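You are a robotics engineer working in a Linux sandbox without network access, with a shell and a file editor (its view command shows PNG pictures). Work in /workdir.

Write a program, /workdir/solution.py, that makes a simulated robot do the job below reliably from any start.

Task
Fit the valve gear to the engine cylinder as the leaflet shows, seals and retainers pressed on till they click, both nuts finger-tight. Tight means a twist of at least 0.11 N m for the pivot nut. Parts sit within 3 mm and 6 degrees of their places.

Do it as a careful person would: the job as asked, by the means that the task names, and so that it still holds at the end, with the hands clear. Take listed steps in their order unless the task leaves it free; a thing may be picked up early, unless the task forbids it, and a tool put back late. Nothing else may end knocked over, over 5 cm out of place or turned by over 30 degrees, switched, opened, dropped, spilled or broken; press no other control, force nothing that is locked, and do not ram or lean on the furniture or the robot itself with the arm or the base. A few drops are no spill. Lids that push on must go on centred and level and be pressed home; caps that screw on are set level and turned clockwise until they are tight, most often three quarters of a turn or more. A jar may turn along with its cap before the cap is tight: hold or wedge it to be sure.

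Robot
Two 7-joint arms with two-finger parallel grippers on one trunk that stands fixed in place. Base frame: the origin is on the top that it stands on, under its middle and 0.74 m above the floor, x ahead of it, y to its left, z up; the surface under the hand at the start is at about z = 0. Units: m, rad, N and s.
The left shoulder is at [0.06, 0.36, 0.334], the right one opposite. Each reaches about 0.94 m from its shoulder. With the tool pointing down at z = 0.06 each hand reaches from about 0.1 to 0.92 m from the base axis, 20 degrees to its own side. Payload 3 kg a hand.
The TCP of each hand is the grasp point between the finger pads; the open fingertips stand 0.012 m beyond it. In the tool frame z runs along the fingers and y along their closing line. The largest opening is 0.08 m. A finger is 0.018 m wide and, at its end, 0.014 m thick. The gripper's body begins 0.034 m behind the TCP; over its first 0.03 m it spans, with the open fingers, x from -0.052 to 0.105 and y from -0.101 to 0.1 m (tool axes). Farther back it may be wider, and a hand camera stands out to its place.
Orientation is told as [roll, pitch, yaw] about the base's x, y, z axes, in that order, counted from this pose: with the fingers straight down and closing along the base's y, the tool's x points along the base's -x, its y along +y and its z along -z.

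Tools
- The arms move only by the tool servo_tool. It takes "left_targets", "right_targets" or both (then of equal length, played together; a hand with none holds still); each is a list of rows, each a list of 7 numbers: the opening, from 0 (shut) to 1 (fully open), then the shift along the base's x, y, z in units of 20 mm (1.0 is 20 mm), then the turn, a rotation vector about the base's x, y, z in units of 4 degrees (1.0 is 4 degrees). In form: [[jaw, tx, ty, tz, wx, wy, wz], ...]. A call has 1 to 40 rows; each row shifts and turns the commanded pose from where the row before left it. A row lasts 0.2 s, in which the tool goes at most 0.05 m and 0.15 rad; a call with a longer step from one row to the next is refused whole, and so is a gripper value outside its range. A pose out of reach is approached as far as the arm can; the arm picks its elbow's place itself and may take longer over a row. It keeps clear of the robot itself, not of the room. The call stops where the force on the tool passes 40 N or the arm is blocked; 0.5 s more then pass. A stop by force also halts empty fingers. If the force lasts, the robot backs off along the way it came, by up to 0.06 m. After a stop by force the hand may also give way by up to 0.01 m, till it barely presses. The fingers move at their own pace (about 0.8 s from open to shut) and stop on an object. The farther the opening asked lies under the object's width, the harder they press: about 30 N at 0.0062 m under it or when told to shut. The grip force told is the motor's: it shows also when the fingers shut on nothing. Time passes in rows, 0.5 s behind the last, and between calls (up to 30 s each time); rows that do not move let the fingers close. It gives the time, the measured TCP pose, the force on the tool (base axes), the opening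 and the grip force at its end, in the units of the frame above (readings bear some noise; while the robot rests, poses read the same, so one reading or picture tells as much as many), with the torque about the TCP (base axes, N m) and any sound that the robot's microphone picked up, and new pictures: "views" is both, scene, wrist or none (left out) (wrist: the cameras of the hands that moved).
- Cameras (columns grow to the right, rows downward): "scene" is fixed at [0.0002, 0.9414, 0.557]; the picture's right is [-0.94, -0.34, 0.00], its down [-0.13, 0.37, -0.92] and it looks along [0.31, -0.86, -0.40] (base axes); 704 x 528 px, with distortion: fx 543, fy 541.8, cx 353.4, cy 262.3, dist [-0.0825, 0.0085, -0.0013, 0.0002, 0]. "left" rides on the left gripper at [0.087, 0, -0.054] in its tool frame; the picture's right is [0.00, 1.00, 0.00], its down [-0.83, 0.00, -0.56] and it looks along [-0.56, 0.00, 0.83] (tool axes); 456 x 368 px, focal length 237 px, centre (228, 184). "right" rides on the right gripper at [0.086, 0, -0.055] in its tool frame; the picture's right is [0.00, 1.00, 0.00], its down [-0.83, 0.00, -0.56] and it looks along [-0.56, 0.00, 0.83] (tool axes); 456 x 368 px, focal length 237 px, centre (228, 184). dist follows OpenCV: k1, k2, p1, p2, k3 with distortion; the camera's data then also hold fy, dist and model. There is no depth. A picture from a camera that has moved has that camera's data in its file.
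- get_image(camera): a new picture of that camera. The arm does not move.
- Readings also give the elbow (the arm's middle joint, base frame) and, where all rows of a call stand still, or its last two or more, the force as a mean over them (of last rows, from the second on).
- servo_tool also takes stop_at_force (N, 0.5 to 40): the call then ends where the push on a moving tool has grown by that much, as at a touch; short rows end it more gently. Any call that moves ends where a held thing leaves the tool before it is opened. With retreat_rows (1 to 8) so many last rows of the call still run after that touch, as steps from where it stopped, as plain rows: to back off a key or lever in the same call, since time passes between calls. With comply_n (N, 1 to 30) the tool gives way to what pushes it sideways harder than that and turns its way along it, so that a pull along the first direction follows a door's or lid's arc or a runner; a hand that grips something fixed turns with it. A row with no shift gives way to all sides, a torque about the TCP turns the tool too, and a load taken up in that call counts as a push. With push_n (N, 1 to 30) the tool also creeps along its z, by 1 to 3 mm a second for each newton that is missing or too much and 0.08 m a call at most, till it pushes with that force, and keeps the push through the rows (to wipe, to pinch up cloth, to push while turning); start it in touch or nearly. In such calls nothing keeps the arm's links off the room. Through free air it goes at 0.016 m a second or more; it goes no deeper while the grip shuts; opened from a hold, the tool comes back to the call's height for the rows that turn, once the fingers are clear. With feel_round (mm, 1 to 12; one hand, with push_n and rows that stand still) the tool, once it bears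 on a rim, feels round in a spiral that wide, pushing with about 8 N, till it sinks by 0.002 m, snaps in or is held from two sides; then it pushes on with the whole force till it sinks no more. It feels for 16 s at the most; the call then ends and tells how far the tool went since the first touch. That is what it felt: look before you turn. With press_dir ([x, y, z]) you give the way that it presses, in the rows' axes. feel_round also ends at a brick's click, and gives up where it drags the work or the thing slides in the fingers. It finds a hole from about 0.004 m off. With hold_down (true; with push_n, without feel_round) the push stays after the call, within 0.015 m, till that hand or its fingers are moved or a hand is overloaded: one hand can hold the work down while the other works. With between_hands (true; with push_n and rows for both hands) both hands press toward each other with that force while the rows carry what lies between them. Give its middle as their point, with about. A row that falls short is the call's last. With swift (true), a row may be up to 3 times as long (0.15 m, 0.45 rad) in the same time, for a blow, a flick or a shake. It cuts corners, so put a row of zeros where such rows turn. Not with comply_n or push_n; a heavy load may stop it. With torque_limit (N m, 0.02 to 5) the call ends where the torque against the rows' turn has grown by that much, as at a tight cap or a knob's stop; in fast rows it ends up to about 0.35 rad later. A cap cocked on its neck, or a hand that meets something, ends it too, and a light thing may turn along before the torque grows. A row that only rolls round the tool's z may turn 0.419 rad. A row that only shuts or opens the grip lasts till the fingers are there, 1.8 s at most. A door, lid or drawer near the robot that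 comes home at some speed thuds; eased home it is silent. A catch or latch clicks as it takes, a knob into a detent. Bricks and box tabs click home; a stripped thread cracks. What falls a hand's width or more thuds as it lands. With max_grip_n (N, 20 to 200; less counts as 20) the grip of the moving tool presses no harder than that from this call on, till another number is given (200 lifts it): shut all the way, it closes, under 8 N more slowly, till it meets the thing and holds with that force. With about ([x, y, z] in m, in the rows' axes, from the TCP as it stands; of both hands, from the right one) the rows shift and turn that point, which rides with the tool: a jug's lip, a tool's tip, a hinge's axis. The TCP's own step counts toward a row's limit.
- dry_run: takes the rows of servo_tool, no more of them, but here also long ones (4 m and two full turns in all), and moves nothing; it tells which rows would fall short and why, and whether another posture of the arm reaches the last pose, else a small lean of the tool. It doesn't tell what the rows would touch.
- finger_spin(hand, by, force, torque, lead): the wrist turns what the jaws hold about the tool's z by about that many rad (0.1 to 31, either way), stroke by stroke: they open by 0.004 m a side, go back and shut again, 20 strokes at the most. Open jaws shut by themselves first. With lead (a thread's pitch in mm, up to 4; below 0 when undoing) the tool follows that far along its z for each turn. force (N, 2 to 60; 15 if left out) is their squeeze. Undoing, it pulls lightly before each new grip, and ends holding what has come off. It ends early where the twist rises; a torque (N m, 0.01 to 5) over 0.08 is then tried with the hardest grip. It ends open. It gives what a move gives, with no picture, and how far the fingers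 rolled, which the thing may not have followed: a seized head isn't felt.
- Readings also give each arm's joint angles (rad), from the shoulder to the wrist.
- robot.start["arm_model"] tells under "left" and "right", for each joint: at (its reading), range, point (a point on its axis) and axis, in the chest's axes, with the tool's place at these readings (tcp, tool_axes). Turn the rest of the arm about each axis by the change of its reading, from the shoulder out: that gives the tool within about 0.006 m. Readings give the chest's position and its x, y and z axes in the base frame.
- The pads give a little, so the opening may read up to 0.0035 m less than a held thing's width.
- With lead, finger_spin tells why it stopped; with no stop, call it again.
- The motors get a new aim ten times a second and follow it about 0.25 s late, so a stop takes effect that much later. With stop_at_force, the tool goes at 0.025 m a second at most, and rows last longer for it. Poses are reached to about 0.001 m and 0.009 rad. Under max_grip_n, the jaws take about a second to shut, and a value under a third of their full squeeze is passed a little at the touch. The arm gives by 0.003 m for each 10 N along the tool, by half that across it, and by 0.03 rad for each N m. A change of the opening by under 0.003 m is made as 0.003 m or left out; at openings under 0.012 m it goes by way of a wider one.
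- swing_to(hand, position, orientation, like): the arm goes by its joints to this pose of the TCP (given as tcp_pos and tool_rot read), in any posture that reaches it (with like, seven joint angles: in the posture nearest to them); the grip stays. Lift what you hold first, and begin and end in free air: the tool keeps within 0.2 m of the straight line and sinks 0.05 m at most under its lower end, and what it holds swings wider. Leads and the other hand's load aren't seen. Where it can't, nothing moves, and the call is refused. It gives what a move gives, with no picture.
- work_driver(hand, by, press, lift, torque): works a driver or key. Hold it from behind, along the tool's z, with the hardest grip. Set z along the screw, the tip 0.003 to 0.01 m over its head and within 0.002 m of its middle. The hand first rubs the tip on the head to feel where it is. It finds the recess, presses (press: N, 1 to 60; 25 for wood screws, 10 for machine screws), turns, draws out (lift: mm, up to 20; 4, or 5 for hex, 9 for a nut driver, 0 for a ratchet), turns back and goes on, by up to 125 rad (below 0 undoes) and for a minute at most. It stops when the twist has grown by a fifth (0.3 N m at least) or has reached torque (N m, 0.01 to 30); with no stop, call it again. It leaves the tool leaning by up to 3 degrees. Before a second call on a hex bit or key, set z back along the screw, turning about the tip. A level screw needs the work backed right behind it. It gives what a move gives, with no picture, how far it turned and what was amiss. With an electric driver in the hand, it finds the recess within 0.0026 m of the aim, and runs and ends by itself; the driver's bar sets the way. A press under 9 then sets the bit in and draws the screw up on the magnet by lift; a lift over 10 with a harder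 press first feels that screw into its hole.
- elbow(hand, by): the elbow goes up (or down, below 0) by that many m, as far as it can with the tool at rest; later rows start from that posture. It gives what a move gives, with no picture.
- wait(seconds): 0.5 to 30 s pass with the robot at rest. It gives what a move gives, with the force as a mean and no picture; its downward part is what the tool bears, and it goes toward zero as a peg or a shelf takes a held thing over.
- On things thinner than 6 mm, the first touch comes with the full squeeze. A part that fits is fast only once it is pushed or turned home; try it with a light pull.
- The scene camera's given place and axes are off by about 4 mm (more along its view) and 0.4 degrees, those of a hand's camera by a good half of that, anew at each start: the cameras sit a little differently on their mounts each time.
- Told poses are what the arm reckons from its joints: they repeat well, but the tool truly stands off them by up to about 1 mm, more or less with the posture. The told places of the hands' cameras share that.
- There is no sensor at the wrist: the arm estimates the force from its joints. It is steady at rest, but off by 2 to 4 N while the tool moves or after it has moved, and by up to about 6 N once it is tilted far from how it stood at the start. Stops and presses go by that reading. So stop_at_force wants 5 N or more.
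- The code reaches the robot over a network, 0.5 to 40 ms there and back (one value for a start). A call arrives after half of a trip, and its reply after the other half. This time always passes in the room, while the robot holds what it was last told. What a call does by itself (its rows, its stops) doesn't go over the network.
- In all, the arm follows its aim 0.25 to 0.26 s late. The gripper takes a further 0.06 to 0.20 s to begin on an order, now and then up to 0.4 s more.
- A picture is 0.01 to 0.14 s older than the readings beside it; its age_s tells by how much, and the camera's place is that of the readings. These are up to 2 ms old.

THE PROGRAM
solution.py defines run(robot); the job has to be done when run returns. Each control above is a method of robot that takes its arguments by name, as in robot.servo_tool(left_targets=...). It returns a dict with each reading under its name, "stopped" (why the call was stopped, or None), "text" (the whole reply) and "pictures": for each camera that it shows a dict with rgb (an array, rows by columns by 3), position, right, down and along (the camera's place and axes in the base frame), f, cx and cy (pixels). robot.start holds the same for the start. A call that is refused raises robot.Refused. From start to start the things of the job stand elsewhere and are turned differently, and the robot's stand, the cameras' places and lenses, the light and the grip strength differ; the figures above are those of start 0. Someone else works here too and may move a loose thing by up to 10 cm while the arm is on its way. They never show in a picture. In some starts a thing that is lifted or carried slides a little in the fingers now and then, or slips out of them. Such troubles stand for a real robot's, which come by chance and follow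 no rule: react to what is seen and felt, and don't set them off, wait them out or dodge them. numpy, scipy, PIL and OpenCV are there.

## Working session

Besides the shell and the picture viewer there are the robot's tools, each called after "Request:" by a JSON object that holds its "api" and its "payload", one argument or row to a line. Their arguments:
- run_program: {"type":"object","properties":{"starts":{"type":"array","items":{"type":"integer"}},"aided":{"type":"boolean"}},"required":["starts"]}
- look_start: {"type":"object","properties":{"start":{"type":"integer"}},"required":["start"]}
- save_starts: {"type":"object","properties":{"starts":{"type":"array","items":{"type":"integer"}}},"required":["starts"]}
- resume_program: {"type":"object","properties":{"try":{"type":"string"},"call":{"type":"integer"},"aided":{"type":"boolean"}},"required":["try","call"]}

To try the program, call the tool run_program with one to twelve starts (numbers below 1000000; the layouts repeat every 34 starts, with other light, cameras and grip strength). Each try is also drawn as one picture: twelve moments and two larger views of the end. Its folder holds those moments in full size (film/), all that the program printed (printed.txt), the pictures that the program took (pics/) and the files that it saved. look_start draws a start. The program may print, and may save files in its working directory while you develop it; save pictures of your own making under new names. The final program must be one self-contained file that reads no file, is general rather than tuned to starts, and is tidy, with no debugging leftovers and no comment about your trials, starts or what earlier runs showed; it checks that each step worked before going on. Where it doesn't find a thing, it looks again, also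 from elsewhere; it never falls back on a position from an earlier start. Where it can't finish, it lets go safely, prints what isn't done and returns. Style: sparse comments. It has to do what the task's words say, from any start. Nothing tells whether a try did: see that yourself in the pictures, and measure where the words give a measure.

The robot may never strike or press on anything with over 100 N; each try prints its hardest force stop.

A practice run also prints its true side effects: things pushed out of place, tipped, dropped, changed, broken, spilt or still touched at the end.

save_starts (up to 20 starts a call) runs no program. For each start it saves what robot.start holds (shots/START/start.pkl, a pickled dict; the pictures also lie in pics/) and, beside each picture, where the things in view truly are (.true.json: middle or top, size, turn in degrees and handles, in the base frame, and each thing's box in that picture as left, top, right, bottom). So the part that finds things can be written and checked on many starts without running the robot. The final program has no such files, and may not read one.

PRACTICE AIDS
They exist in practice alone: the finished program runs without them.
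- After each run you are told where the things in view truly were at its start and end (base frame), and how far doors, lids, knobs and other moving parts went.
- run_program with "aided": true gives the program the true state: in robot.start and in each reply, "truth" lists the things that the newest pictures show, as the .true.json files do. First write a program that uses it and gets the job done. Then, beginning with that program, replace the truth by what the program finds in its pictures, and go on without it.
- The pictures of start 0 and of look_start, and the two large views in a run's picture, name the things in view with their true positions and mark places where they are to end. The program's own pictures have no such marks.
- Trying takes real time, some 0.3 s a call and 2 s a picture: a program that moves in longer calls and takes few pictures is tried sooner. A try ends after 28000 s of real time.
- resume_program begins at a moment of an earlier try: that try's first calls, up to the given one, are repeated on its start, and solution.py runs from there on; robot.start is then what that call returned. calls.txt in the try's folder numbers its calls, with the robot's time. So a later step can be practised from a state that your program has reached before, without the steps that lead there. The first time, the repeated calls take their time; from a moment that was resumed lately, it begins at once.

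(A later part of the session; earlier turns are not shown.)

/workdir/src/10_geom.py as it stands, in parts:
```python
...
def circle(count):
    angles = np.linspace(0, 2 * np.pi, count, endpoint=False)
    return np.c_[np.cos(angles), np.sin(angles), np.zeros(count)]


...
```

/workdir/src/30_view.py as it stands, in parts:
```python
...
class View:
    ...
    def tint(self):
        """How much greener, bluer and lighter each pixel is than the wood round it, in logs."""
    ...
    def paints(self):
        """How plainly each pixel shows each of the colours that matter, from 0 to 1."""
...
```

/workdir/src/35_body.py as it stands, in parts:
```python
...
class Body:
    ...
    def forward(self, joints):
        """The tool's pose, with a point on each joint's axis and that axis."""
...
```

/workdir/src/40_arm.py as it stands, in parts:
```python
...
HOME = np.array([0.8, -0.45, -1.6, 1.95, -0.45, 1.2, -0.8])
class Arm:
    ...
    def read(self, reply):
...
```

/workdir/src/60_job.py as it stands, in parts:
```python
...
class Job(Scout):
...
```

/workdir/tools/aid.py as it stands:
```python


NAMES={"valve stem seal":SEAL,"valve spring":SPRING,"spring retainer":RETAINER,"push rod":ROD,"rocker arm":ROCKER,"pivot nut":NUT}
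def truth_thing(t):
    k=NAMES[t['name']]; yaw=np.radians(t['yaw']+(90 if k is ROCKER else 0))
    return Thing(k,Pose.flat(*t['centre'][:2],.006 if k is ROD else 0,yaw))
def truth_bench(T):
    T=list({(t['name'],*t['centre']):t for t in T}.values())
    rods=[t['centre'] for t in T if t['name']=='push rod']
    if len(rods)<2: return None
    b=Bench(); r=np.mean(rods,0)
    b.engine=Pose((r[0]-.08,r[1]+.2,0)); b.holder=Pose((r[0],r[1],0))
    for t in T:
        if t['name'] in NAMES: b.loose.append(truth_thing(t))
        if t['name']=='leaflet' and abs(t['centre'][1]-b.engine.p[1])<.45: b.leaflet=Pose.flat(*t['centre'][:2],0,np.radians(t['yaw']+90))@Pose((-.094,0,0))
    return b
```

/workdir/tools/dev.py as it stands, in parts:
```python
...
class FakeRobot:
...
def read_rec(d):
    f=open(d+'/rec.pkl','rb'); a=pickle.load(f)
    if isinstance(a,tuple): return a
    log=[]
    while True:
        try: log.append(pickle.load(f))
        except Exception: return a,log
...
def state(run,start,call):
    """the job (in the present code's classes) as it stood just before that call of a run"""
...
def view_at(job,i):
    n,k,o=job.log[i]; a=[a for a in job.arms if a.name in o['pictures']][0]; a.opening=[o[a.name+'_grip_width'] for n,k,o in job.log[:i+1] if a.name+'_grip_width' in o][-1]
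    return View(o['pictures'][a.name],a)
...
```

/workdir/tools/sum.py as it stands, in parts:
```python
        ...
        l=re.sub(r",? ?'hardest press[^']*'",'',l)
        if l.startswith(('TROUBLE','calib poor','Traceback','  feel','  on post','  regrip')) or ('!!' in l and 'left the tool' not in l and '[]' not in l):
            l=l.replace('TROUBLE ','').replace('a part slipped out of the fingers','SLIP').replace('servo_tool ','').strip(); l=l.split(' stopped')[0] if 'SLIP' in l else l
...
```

```bash
cd /workdir; sed -i "s/'  feel','  on post','  regrip'/'  feel','  on post 3','  regrip'/" tools/sum.py; python3 tools/sum.py 030; grep -h 'on post 1' runs/030_*/log.txt | awk '{k=$4; v=($4=="spring")?$6:$7; a[k]=a[k]" "v} END{for(k in a) print k,a[k]}'
```

```text
== 38 L4 599 calls 1269.1 s surveys 2 staged 3 
   52 spring 21  | the spring is no longer there [0.42 0.5  0.07]
   104 retainer 2 | !! 313 ['stopped in row 17 (left hand): the force on the tool passed its limit at 40 N (the readings are from after the 
   148 rocker arm | !! 414 dry_run ['left hand would fall short: row 4, 5, 6 (row 4: joint 4, 7 at its end (1 is at the shoulder); short by 
   149 rocker arm | the arm can't get there [0.32 0.22 0.22]
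   176 nut -21 ri | !! 501 swing_to ['stopped (right hand): the force on the tool passed its limit at 45 N (the readings are from after the 
== 53 L19 773 calls 1546.4 s surveys 5 staged 3 
   10 seal -21 r | the seal is no longer there [0.15 0.26 0.05]
   18 seal -21 r | the seal is no longer there [0.14 0.26 0.05]
   39 seal -21 l | the fingers did not close on the seal [0.16 0.26 0.02]
   148 push rod - | on post 3 push rod -21 1.24 [ 0.01 -0.16 -0.74] -0.0 T[-1, 0, -2]/0
== 59 L25 606 calls 1307.5 s surveys 2 staged 3 
   34 spring -21 | the spring is no longer there [0.46 0.39 0.07]
   130 rocker arm | !! 371 dry_run ["left hand would fall short: row 3, 4, 5, 6 (row 3: the arm would meet the robot's body; short by 0.015 
   131 rocker arm | the arm can't get there [0.3  0.48 0.22]
   132 rocker arm | on post 3 rocker arm -21 0.27 [-0.49  0.24 12.  ] -0.3 T[113, -92, 155]/0
   133 rocker arm | on post 3 rocker arm 21 0.25 [-0.   -0.2  10.71] -3.5 T[113, -51, 154]/0
   145 rocker arm | the arm can't get there [0.29 0.38 0.23]
== 60 L26 637 calls 1297.8 s surveys 2 staged 5 
   5  | !! 40 dry_run ['left hand would fall short: row 4, 5 (row 4: joint 1 at its end (1 is at the shoulder); short by 0.015 m
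   7  | !! 47 ["stopped in row 6 (left hand): the arm was blocked (arm near the robot's body); the commanded pose is now the mea
   72 spring 21  | the spring is no longer there [0.28 0.49 0.06]
== 61 L27 596 calls 1189.7 s surveys 2 staged 2 
   80 retainer 2 | the retainer is no longer there [0.21 0.35 0.05]
   89 retainer 2 | the arm can't get there [0.4  0.36 0.4 ]
== 62 L28 528 calls 1069.1 s surveys 2 staged 1 
   9 seal -21 r | the seal is no longer there [0.2  0.17 0.05]
   107 push rod - | on post 3 push rod -21 1.14 [ 0.11  0.04 -0.74] 0.0 T[1, 0, -2]/0
   154 nut -21 le | no room for the fingers [0.44 0.1  0.05]
== 63 L29 587 calls 1166.5 s surveys 4 staged 0 
   17 seal -21 r | !! 59 swing_to ['stopped (right hand): the force on the tool passed its limit at 40 N (the readings are from after the s
   51 spring -21 | SLIP [ 0.23 -0.05  0.07]
   104 retainer 2 | SLIP [0.42 0.07 0.22]
   163 rocker arm | !! 435 dry_run ["right hand would fall short: row 4 (row 4: the arm would meet the robot's body; short by 0.008 m and 0.
   164 rocker arm | the arm can't get there [ 0.12 -0.04  0.22]
   173 rocker arm | SLIP [ 0.27 -0.07  0.19]
== 64 L30 453 calls 922.4 s surveys 1 staged 0 
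== 65 L31 644 calls 1243.5 s surveys 4 staged 2 
   65 retainer - | the retainer is no longer there [0.15 0.26 0.05]
   72 retainer - | the retainer is no longer there [0.14 0.26 0.05]
   83 retainer - | SLIP [ 0.34 -0.05  0.18]
   102 retainer 2 | !! 335 dry_run ['left hand would fall short: row 5, 6 (row 5: joint 4, 7 at its end (1 is at the shoulder); short by 0.0
   103 retainer 2 | the arm can't get there [0.2  0.17 0.22]
   205 nut 21 rig | !! 608 ["stopped in row 1 (right hand): the arm was blocked (arm near the robot's body); the commanded pose is now the m
   206 nut 21 rig | the hand did not get through [ 0.17 -0.06  0.08] stopped in row 1 (right hand): the arm was blocked (arm near
== 66 L32 781 calls 1635.3 s surveys 1 staged 3 
   61 spring 21  | feel 3.5
   116 push rod - | on post 3 push rod -21 1.11 [ 0.2   0.11 -0.89] -0.0 T[-1, 0, -3]/0
   174 nut -21 le | !! 554 dry_run ['left hand would fall short: row 4, 5, 6 (row 4: joint 4 at its end (1 is at the shoulder); short by 0.0
   175 nut -21 le | the arm can't get there [0.16 0.09 0.23]
   180 nut -21 le | !! 579 dry_run ['left hand would fall short: row 4, 5, 6 (row 4: joint 4 at its end (1 is at the shoulder); short by 0.0
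   181 nut -21 le | the arm can't get there [0.16 0.09 0.23]
   226 nut -21 ri | !! 746 dry_run ["left hand would fall short: row 4 (row 4: the arm can't take that pose from this posture; short by 0.01
== 67 L33 916 calls 1893.2 s surveys 8 staged 5 
   52 spring 21  | the spring is no longer there [0.4  0.36 0.07]
   215 nut 21 lef | !! 635 finger_spin ['stopped: the grip shut on nothing']
   217 nut 21 lef | !! 636 finger_spin ['stopped: the jaws are shut, and hold nothing']
   219 nut 21 lef | !! 637 finger_spin ['stopped: the jaws are shut, and hold nothing']
   229 nut 21 lef | the nut is not home [0.34 0.1  0.21]
   230 nut 21 lef | on post 3 nut 21 0.43 [-0.09 -0.61 10.81] -20.2 T[-1, 43, 13]/0
   231 nut 21 lef | no nut can be taken [0.35 0.11 0.23]
   235 nut 21 lef | no nut lies where one seemed to [ 0.57 -0.07  0.23]
   241 nut 21 rig | the nut is no longer there [ 0.6  -0.05  0.05]
   245 nut 21 rig | !! 771 swing_to ['stopped (right hand): the force on the tool passed its limit at 41 N (the readings are from after the 
   247 nut 21 rig | no nut lies where one seemed to [ 0.57 -0.07  0.22]
rocker  1.25 1.22 1.46 1.25 1.35 1.31 1.32 1.26 1.32 1.17 1.33 1.3 1.43 1.3 1.28 1.28 1.38 1.29 1.2 1.23 1.37 1.3
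push  0.94 1.13 0.58 0.82 0.95 1.05 0.7 0.69 0.66 0.78 0.5 0.74 0.9 0.83 0.93 1.05 0.8 1.04 0.52 0.78 0.71 0.86
spring  1.34 1.33 1.08 1.02 1.4 1.37 1.28 1.29 1.04 0.94 1.14 0.87 1.09 1.12 1.27 1.38 1.04 0.96 0.98 1.05 1.08 0.98
```

```bash
cd /workdir; sed -n 203,262p runs/030_start67/log.txt | cut -c1-200; cat > /tmp/k1.py <<'E'
exec(open('/workdir/tools/dev.py').read())
for s,c in((38,501),(63,59),(67,771)):
    st,log=read_rec('/workdir/runs/030_start%d'%s)
    for i in (c-1,c,c+1):
        n,k,o=log[i]; print(s,i,n,k.get('hand'),np.array(k.get('like',[])),o.get('right_tcp_pos'),np.array(o.get('right_joint angles',[])),o.get('right_force'))
E
python3 /tmp/k1.py
```

```text
  lies 2 [(0, 1.11), (180, 0.87), (90, 0.87)] T[1, -238, -154]/0
nut 21 left True [   2.46 -260.73    5.13] 0 lean 0.00
  see [0.01 0.28 0.03] [0.42] 0.44 T[1, -238, -154]/0
  see [-0.53  0.01 -0.06] [0.38 0.3 ] 0.39 T[1, -238, -154]/0
  see [-0.24  0.2   0.05] [0.41 0.27 0.2 ] 0.71 T[1, -238, -154]/0
  grip 0.017 0.0158 [0.26 0.47 0.23]
  load [(([0.14, 0.15, 0.02]), (0.22)), (([0.42, 0.04, 0.84]), (0.12))]
  engine [-0.05  0.05  0.17] [0.9  0.88]
  load [(([-0.11,  0.17, -0.  ]), (0.28)), (([-1.01,  0.24, -1.51]), (0.18))]
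  held T[-1, 44, 27]/0
  in -4.5 stopped in row 12 (left hand): 
  spun 20.4 4.4 0.1871 
   !! 635 finger_spin ['stopped: the grip shut on nothing']
  spun 26.7 3.2 0.1871 the grip shut on nothing
   !! 636 finger_spin ['stopped: the jaws are shut, and hold nothing']
  spun 26.7 3.2 0.1871 the jaws are shut, and hold nothing
   !! 637 finger_spin ['stopped: the jaws are shut, and hold nothing']
  spun 26.7 3.2 0.1871 the jaws are shut, and hold nothing
   !! 638 finger_spin ['stopped: the jaws are shut, and hold nothing']
  spun 26.7 3.2 0.1871 the jaws are shut, and hold nothing
   !! 639 finger_spin ['stopped: the jaws are shut, and hold nothing']
  spun 26.7 3.2 0.1871 the jaws are shut, and hold nothing
   !! 640 finger_spin ['stopped: the jaws are shut, and hold nothing']
  spun 26.7 3.2 0.1871 the jaws are shut, and hold nothing
   !! 641 finger_spin ['stopped: the jaws are shut, and hold nothing']
  spun 26.7 3.2 0.1871 the jaws are shut, and hold nothing
TROUBLE the nut is not home [0.34 0.1  0.21] 
  on post 3 nut 21 0.43 [-0.09 -0.61 10.81] -20.2 T[-1, 43, 13]/0
TROUBLE no nut can be taken [0.35 0.11 0.23] 
survey 6 [('nut', 0.76, 'T[3, 4, -1]/0')] 874
  lies 2 [(0, 0.67), (180, 0.57), (90, 0.49)] T[0, -1, -1]/0
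  lies 3 [(0, 0.84), (180, 0.74), (90, 0.62)] T[0, 0, -1]/0
TROUBLE no nut lies where one seemed to [ 0.57 -0.07  0.23] 
survey 6 [('nut', 0.58, 'T[1, 1, -1]/0')] 211
  lies 2 [(0, 1.51), (-180, 1.24), (90, 0.99)] T[0, 0, -1]/0
nut 21 right False [ 259.74 -124.79    4.91] 0 lean -0.47
  see [-0.07 -0.2   0.11] [0.75] 0.34 T[0, 0, -1]/0
  see [-0.1  -0.24  0.32] [0.75 0.37] 0.05 T[-1, -1, 0]/0
TROUBLE the nut is no longer there [ 0.6  -0.05  0.05] 
survey 6 [('nut', 0.03, 'T[89, -440, -155]/0')] 402
survey 14 [('nut', 0.72, 'T[257, -95, -155]/0')] 1157
  lies 2 [(0, 0.67), (180, 0.53), (90, 0.48)] T[0, 0, -1]/0
   !! 771 swing_to ['stopped (right hand): the force on the tool passed its limit at 41 N (the readings are from after the stop); the commanded pose is']
  lies 3 [(0, 0.9), (180, 0.72), (90, 0.63)] T[0, -1, -1]/0
TROUBLE no nut lies where one seemed to [ 0.57 -0.07  0.22] 
survey 6 [('nut', 0.26, 'T[-54, -215, -1]/0')] 1540
survey 14 [('nut', 0.51, 'T[257, -95, -155]/0')] 2714
  lies 2 [(0, 0.74), (-180, 0.63), (90, 0.5)] T[0, -1, -1]/0
  lies 3 [(0, 0.86), (-180, 0.74), (90, 0.57)] T[0, -1, -1]/0
nut 21 right False [ 260.53 -125.01    5.03] 0 lean -0.45
  see [-0.63 -0.54 -0.08] [0.77] 0.34 T[0, -1, -1]/0
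  see [-0.   -0.21  0.32] [0.78 0.67] 0.03 T[0, -1, 0]/0
  see [-0.06  0.35 -0.45] [0.78 0.67 0.48] 0.0 T[0, -1, -1]/0
  grip 0.0155 0.0164 [-0.07  0.18  0.9 ]
  load [(([0.2 , 0.17, 0.03]), (0.29)), (([-0.12,  0.29, -0.83]), (0.35))]
  staged [399.24 301.41   9.81] 0 T[0, -1, 2]/0
  lies 0 [(90, 0.03), (0, 0.03), (-180, 0.03)] T[0, -1, 0]/0
  lies 2 [(0, 1.13), (-180, 0.98), (90, 0.87)] T[-1, 0, -1]/0
  lies 3 [(0, 1.11), (-180, 0.92), (90, 0.82)] T[0, 0, -1]/0
nut 21 right True [ 59.61 220.26   4.97] 0 lean 0.00
38 500 swing_to right [ 0.81  0.41 -0.79  1.83 -0.3   1.2  -0.13] [0.6558, -0.3854, 0.2814] [ 0.84  0.42 -0.83  1.83 -0.27  1.2  -0.14] [0.2, 1.1, -3.5]
38 501 swing_to right [ 0.82  0.61 -0.    1.47  0.    1.07  0.32] [0.6745, -0.151, 0.2604] [ 0.83  0.48 -0.48  1.66 -0.21  1.16  0.09] [1.1, 2.2, 1.9]
38 502 swing_to right [ 0.8   0.46 -0.14  1.44 -0.06  1.12  0.4 ] [0.6273, 0.0774, 0.3403] [ 0.8   0.46 -0.15  1.44 -0.06  1.12  0.39] [-2.4, 2.1, -2.4]
63 58 swing_to right [ 0.9  -0.07 -1.26  2.4  -0.47  1.01 -1.11] [0.4618, -0.5612, 0.2155] [ 0.9  -0.07 -1.25  2.4  -0.47  1.   -1.11] [0.7, -0.3, 2.3]
63 59 swing_to right [ 0.82  0.19 -0.34  2.1  -0.39  0.98 -2.19] [0.5578, -0.4096, 0.2478] [ 0.87  0.04 -0.85  2.27 -0.44  1.   -1.59] [0.2, 0.2, -0.5]
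63 60 swing_to right [ 1.    0.09 -0.31  2.17 -0.37  1.19 -2.28] [0.4765, -0.0954, 0.2524] [ 1.1   0.09 -0.42  2.17 -0.36  1.19 -2.29] [0.2, -0.2, -0.1]
67 770 swing_to right [ 1.49 -0.72 -1.65  2.12 -1.04  0.91 -1.6 ] [0.6309, -0.5358, 0.2694] [ 1.49 -0.72 -1.65  2.12 -1.02  0.91 -1.61] [0.0, -0.8, -1.7]
67 771 swing_to right [ 2.18 -1.   -1.69  2.29 -1.62  0.62 -2.39] [0.6608, -0.4141, 0.2684] [ 1.65 -0.79 -1.64  2.17 -1.18  0.79 -1.82] [-0.2, -0.2, -0.7]
67 772 swing_to right [ 1.92 -0.77 -1.66  2.14 -1.11  0.88 -1.76] [0.6558, -0.2794, 0.266] [ 1.9  -0.76 -1.65  2.14 -1.11  0.85 -1.75] [5.6, 1.1, 16.4]
```

```bash
cd /workdir; cat tools/pics.py; grep -n get_image runs/030_start67/calls.txt | awk '$1+0>590' | cut -c1-60 | tr '\n' ';' | cut -c1-1500; sed -n 186,203p runs/030_start67/log.txt | cut -c1-170; grep survey runs/030_start67/log.txt | head -2 | cut -c1-700
```

```text
"""python3 tools/pics.py run start cols call call ... : montage of the program's pictures by call number (as in calls.txt)"""
import sys,cv2,glob,numpy as np
d='/workdir/runs/%03d_start%s'%(int(sys.argv[1]),sys.argv[2]); cols=int(sys.argv[3])
C=[int(l.split()[0]) for l in open(d+'/calls.txt') if 'get_image' in l]
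F=sorted([f for f in glob.glob(d+'/pics/*.png') if '/000_' not in f],key=lambda f:int(f.split('/')[-1].split('_')[0]))
want=[c for a in sys.argv[4:] for c in C if int(a.split('-')[0])<=c<=int(a.split('-')[-1])]
ims=[cv2.putText(cv2.imread(F[C.index(c)]),str(c)+F[C.index(c)].split('_')[-1][0],(5,20),0,.7,(0,255,0),2) for c in want]
while len(ims)%cols: ims.append(ims[0]*0)
cv2.imwrite('/workdir/v/a.png',np.vstack([np.hstack(ims[i:i+cols]) for i in range(0,len(ims),cols)]))
591:591 1063.6 s get_image;603:603 1093.4 s get_image;608:608 1108.3 s get_image;615:615 1122.6 s get_image;618:618 1126.0 s get_image;621:621 1129.1 s get_image;623:623 1130.4 s get_image;628:628 1136.0 s get_image;630:630 1136.8 s get_image;648:648 1267.9 s get_image;650:650 1270.1 s get_image;652:652 1273.2 s get_image;654:654 1276.0 s get_image;656:656 1278.2 s get_image;658:658 1280.5 s get_image;660:660 1283.5 s get_image;662:662 1286.1 s get_image;664:664 1288.0 s get_image;669:669 1299.3 s get_image;674:674 1308.0 s get_image;679:679 1319.0 s get_image;682:682 1325.0 s get_image;684:684 1327.7 s get_image;686:686 1329.3 s get_image;688:688 1331.9 s get_image;690:690 1334.1 s get_image;694:694 1341.5 s get_image;698:698 1350.6 s get_image;703:703 1361.0 s get_image;710:710 1374.2 s get_image;713:713 1377.5 s get_image;718:718 1387.8 s get_image;723:723 1397.6 s get_image;725:725 1399.8 s get_image;727:727 1402.6 s get_image;729:729 1404.6 s get_image;731:731 1407.0 s get_image;734:734 1414.9 s get_image;739:739 1424.2 s get_image;744:744 1432.9 s get_image;746:746 1435.6 s get_image;748:748 1437.7 s get_image;750:750 1439.2 s get_image;752:752 1440.8 s get_image;754:754 1443.2 s get_image;761:761 1459.0 s get_image;766:766 1469.2 s get_image;777:777 1494.3 s get_image;781:781 1503.9 s get_image;786:786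 1514.3 s get_image;788:788 1516.4 s get_image;790:790 1518.5 s get_image;792:792 1520.3 s get_image;794:794 1523.5 s get_image;797:797 1531.3 s get_image;802:802 1540.6 
  engine [-0.54 -0.23  0.29] [0.76 0.75]
  load [(([-0.  ,  0.04, -0.01]), (0.58)), (([ 0.18,  0.04, -0.16]), (0.48))]
  held T[-1, 0, 0]/0
  in -5.4 stopped in row 11 (right hand) 
  spun 19.5 3.7 0.1795 
  spun 37.6 0.1 0.1756 the twist at the wrist rose to the torqu
  lies 0 [(0, 1.0), (90, 0.95), (-180, 0.86)] T[-297, -395, 0]/0
  lies 2 [(0, 1.05), (-180, 0.93), (90, 0.83)] T[-300, -397, -1]/0
  lies 3 [(0, 1.03), (180, 0.93), (90, 0.82)] T[-300, -397, -1]/0
nut 21 left False [ -39.5  -521.12    5.02] 0 lean -0.23
  see [ 3.16  2.5  -0.1 ] [0.4] 0.5 T[-37, -496, -155]/0
  see [-0.1   0.16 -0.02] [0.38 0.24] 0.72 T[-38, -496, -155]/0
  see [ 0.19  0.37 -0.29] [0.32 0.26 0.25] 0.61 T[-37, -496, -155]/0
  grip 0.017 0.0173 [ 0.82 -0.01 -0.26]
  load [(([-0.03,  0.12,  0.  ]), (0.12)), (([-1.14, -0.07, -1.82]), (0.08))]
  staged [ 338.57 -178.51    9.81] 0 T[-1, -238, -152]/0
  lies 0 [(90, 0.05), (0, 0.04), (-180, 0.03)] T[0, -237, -154]/0
  lies 2 [(0, 1.11), (180, 0.87), (90, 0.87)] T[1, -238, -154]/0
survey 8 [('sea', 0.7, 'T[0, 2, -1]/0'), ('sea', 0.72, 'T[0, 0, -1]/0'), ('roc', 0.79, 'T[2, 1, 0]/0'), ('roc', 0.81, 'T[1, -1, 0]/0'), ('spr', 0.69, 'T[1, -1, -1]/0'), ('spr', 0.7, 'T[-1, 0, -1]/0'), ('nut', 0.51, 'T[3, 1, -1]/0'), ('nut', 0.51, 'T[2, 0, -1]/0'), ('ret', 0.68, 'T[0, 1, 0]/0'), ('ret', 0.74, 'T[0, 1, 0]/0'), ('pus', 0.62, 'T[-1, 2, 2]/0'), ('pus', 0.67, 'T[-1, 2, 2]/0')] 677
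survey 6 [('roc', 0.74, 'T[0, 1, 0]/0'), ('roc', 0.77, 'T[-1, -1, 0]/0'), ('spr', 0.68, 'T[1, 0, -1]/0'), ('nut', 0.33, 'T[-296, -391, -1]/0'), ('nut', 0.53, 'T[1, 0, -1]/0'), ('ret', 0.65, 'T[0, 1, 0]/0'), ('ret', 0.77, 'T[2, 1, 0]/0'), ('pus', 0.63, 'T[0, 2, 2]/0'), ('pus', 0.71, 'T[-1, 2, 1]/0')] 569
```

```bash
cd /workdir; grep get_image runs/030_start67/calls.txt | awk '$1+0>555 && $1+0<592{printf "%s ",$1}'; python3 tools/pics.py 30 67 3 569-580 669-679 713
```

```text
561 566 572 583 586 589 591 
```

View /workdir/v/a.png

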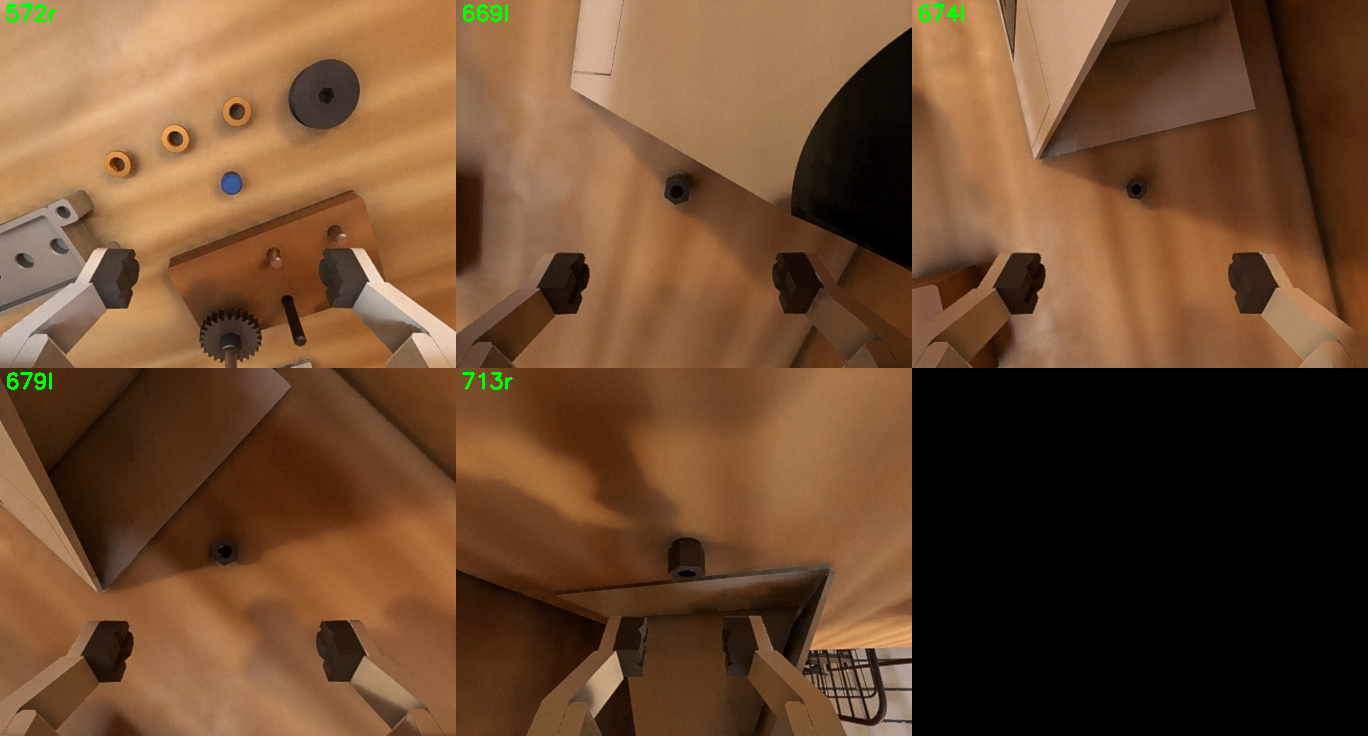

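```bash
cd /workdir; cat > /tmp/t1.py <<'E'
exec(open('/workdir/tools/dev.py').read())
job=state(30,67,660)
ims=[]
for c,px in((572,(232,183)),(669,(221,188)),(674,(224,188)),(679,(225,183)),(713,(231,190))):
    v=view_at(job,c-1); g,b,l=v.tint(); x,y=px
    m=np.zeros(g.shape,np.uint8); cv2.circle(m,px,8 if c!=713 else 13,1,-1); m=m>0
    print(c,[np.percentile(t[m],[10,50,90]).round(2) for t in(g,b,l)],v.smooth[m].mean(0),v.paints['dark'][m].mean())
    crop=lambda a:a[y-50:y+50,x-50:x+50]
    ims.append(np.vstack([crop(v.smooth[...,::-1]),np.dstack([crop(v.paints['dark'])*255]*3),np.dstack([crop(t)*400+128 for t in (b,g,l*.3)])]))
cv2.imwrite('/workdir/v/a.png',cv2.resize(np.hstack(ims).clip(0,255).astype(np.uint8),None,fx=2,fy=2))
E
OMP_NUM_THREADS=1 python3 /tmp/t1.py
```

```text
MEM 359 CPU 75
572 [array([0.62, 0.66, 0.68]), array([0.84, 0.86, 0.87]), array([-0.35, -0.28, -0.25])] [ 59.71  87.37 138.83] 0.3655611
669 [array([-0.3 ,  0.06,  0.13]), array([0.1 , 0.24, 0.3 ]), array([-2.13, -1.51, -0.77])] [23.82 14.79 11.77] 0.64720434
674 [array([-0.1 ,  0.08,  0.14]), array([0.22, 0.29, 0.38]), array([-2.07, -0.94, -0.76])] [30.06 18.61 13.48] 0.95998806
679 [array([-0.16,  0.02,  0.14]), array([0.17, 0.36, 0.49]), array([-2.09, -1.72, -0.88])] [19.96 10.16  6.46] 0.8456783
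713 [array([-0.07, -0.02,  0.18]), array([-0.06,  0.01,  0.3 ]), array([-0.95, -0.78, -0.26])] [40.45 25.   14.51] 0.10097025
```

View /workdir/v/a.png

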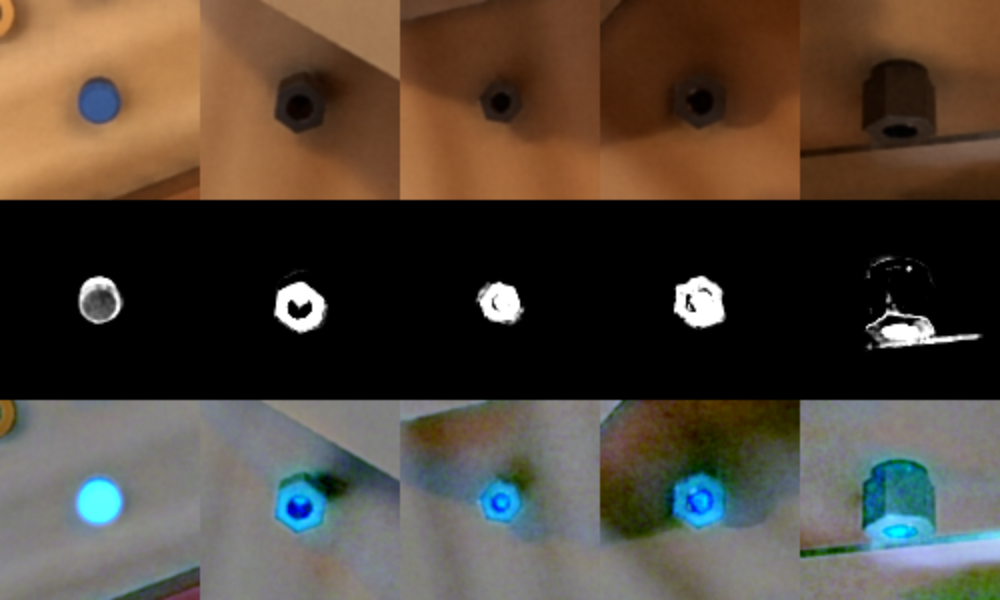

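```bash
cd /workdir; for s in 53 61 62 65; do grep -B3 'no longer there\|did not close\|no room' runs/030_start$s/log.txt | cut -c1-120; done; grep get_image runs/030_start53/calls.txt | awk '$1+0>45 && $1+0<175{printf "%s ",$1}'; python3 - <<'E'
exec(open('/workdir/tools/dev.py').read())
job=Job(FakeRobot(0))
for a in job.arms: print(a.body.forward(HOME)[0].p)
E
```

```text
seal -21 right False [-195.42  183.83    4.95] 0 lean -0.55
  see [ 0.56  0.2  -0.07] [0.79] 0.75 T[0, 0, -1]/0
  see [-0.02  0.04 -0.05] [0.79 0.  ] 0.0 T[0, 0, -1]/0
TROUBLE the seal is no longer there [0.15 0.26 0.05] 
--
seal -21 right False [-195.2   183.83    4.97] 0 lean -0.55
  see [ 0.27  0.2  -0.13] [0.7] 0.78 T[0, 0, -1]/0
  see [-0.04  0.13 -0.12] [0.73 0.  ] 0.0 T[-1, 0, -1]/0
TROUBLE the seal is no longer there [0.14 0.26 0.05] 
--
seal -21 right True [ 41.29 129.57   4.96] 0 lean 0.00
  see [-0.11  0.23 -0.06] [0.87] 0.7 T[0, 1, -1]/0
  see [-0.03 -0.02 -0.05] [0.87 0.01] 0.0 T[-77, -41, -1]/0
TROUBLE the seal is no longer there [0.38 0.21 0.05] 
--
  see [ 0.41  0.68 -0.02] [0.37 0.7 ] 0.62 T[1, -1, 0]/0
  see [0.04 0.26 0.05] [0.35 0.75 0.67] 0.59 T[1, 0, 0]/0
  grip 0.0 0.0146 [ 0.77 -9.86  0.63]
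TROUBLE the fingers did not close on the seal [0.16 0.26 0.02] 
retainer 21 right False [-132.29  274.32    4.58] 0 lean -0.37
  see [-0.13 -0.73 -0.19] [0.7] 0.73 T[0, 1, -1]/0
  see [-0.18 -0.03 -0.19] [0.72 0.02] 0.0 T[-77, -10, -1]/0
TROUBLE the retainer is no longer there [0.21 0.35 0.05] 
calib right [-0.13  0.8  -1.89] [ 1.02 -1.44 -1.51] [ 0.61  0.16 -0.38] -0.7360066023039304 [0.59 0.57 0.69 0.59 0.56]
  see [-0.03  0.95 -0.05] [0.6] 0.69 T[0, 0, 0]/0
  see [ 0.02 -0.01 -0.05] [0.61 0.01] 0.01 T[-31, 61, 0]/0
TROUBLE the seal is no longer there [0.2  0.17 0.05] 
--
nut -21 left False [100.31  24.4    7.8 ] 0 lean 0.61
  see [-0.85  0.03  0.04] [0.74] 0.73 T[-1, 0, 0]/0
  see [-0.09 -0.08  0.13] [0.79 0.69] 0.68 T[-1, 0, 0]/0
TROUBLE no room for the fingers [0.44 0.1  0.05] 
retainer -21 right False [-198.61  180.7     3.91] 0 lean -0.55
  see [ 1.18  0.8  -0.04] [0.79] 0.71 T[1, 2, -1]/0
  see [-0.01  0.03 -0.04] [0.79 0.  ] 0.0 T[1, 2, -1]/0
TROUBLE the retainer is no longer there [0.15 0.26 0.05] 
--
retainer -21 right False [-198.09  181.18    3.79] 0 lean -0.55
  see [0.25 0.4  0.02] [0.78] 0.76 T[1, 2, -1]/0
  see [ 0.   -0.13  0.16] [0.79 0.42] 0.13 T[1, 2, -1]/0
TROUBLE the retainer is no longer there [0.14 0.26 0.05] 
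47 51 56 63 66 71 76 78 80 82 84 86 88 96 101 108 111 117 119 121 123 125 127 129 131 141 149 154 159 166 169 173 [0.39 0.82 0.35]
[ 0.39 -0.82  0.35]
```

```bash
cd /workdir; sed -n 30,52p runs/030_start53/log.txt | cut -c1-150; python3 tools/pics.py 30 53 4 71 166-215
```

```text
TROUBLE the seal is no longer there [0.38 0.21 0.05] 
  holder [  78.62 -199.98   -1.53] [([0.46, 0.57]), ([0.33, 0.47])]
survey 6 [('sea', 0.79, 'T[-2, 0, -1]/0'), ('sea', 0.8, 'T[-2, -1, -1]/0'), ('roc', 0.81, 'T[-1, 0, 0]/0'), ('roc', 0.84, 'T[0, 0, 0]/0'), ('spr', 0.6
  lies 0 [(0, 1.21), (90, 0.84), (180, 0.75)] T[-2, 0, 0]/0
seal -21 left False [-196.73  184.37    5.49] 0 lean 0.90
  see [ 2.57 -1.6  -0.03] [0.43] 0.61 T[0, -1, 0]/0
  see [ 0.41  0.68 -0.02] [0.37 0.7 ] 0.62 T[1, -1, 0]/0
  see [0.04 0.26 0.05] [0.35 0.75 0.67] 0.59 T[1, 0, 0]/0
  grip 0.0 0.0146 [ 0.77 -9.86  0.63]
TROUBLE the fingers did not close on the seal [0.16 0.26 0.02] 
  holder [  79.85 -200.24   -0.36] [([0.44, 0.48]), ([0.49, 0.45])]
survey 6 [('sea', 0.73, 'T[0, 1, -1]/0'), ('sea', 0.74, 'T[2, -1, -1]/0'), ('roc', 0.74, 'T[1, 0, 0]/0'), ('roc', 0.79, 'T[2, 0, 0]/0'), ('spr', 0.65,
  lies 0 [(0, 1.09), (90, 0.83), (180, 0.62)] T[1, 2, -1]/0
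  lies 2 [(0, 1.3), (90, 0.78), (180, 0.6)] T[-1, 0, -1]/0
seal -21 left False [-188.1   194.67    5.03] 0 lean 0.90
  see [ 1.15 -0.51  0.01] [0.55] 0.66 T[1, -1, -1]/0
  see [ 0.23  0.7  -0.  ] [0.57 0.51] 0.54 T[1, 0, -1]/0
  see [-0.   -0.19 -0.09] [0.58 0.55 0.58] 0.64 T[1, 0, -1]/0
  grip 0.0125 0.0144 [-0.48  0.49  0.54]
  load [(([-0.53,  0.02, -0.05]), (0.34)), (([ 0.22,  0.02, -1.07]), (0.37))]
  staged [401.66 379.72   5.87] 0 T[1, 2, 0]/0
  lies 0 [(90, 0.07), (-180, 0.06), (0, 0.05)] T[-4, 1, 1]/0
  lies 2 [(0, 1.47), (90, 0.75), (180, 0.5)] T[1, 0, -1]/0
```

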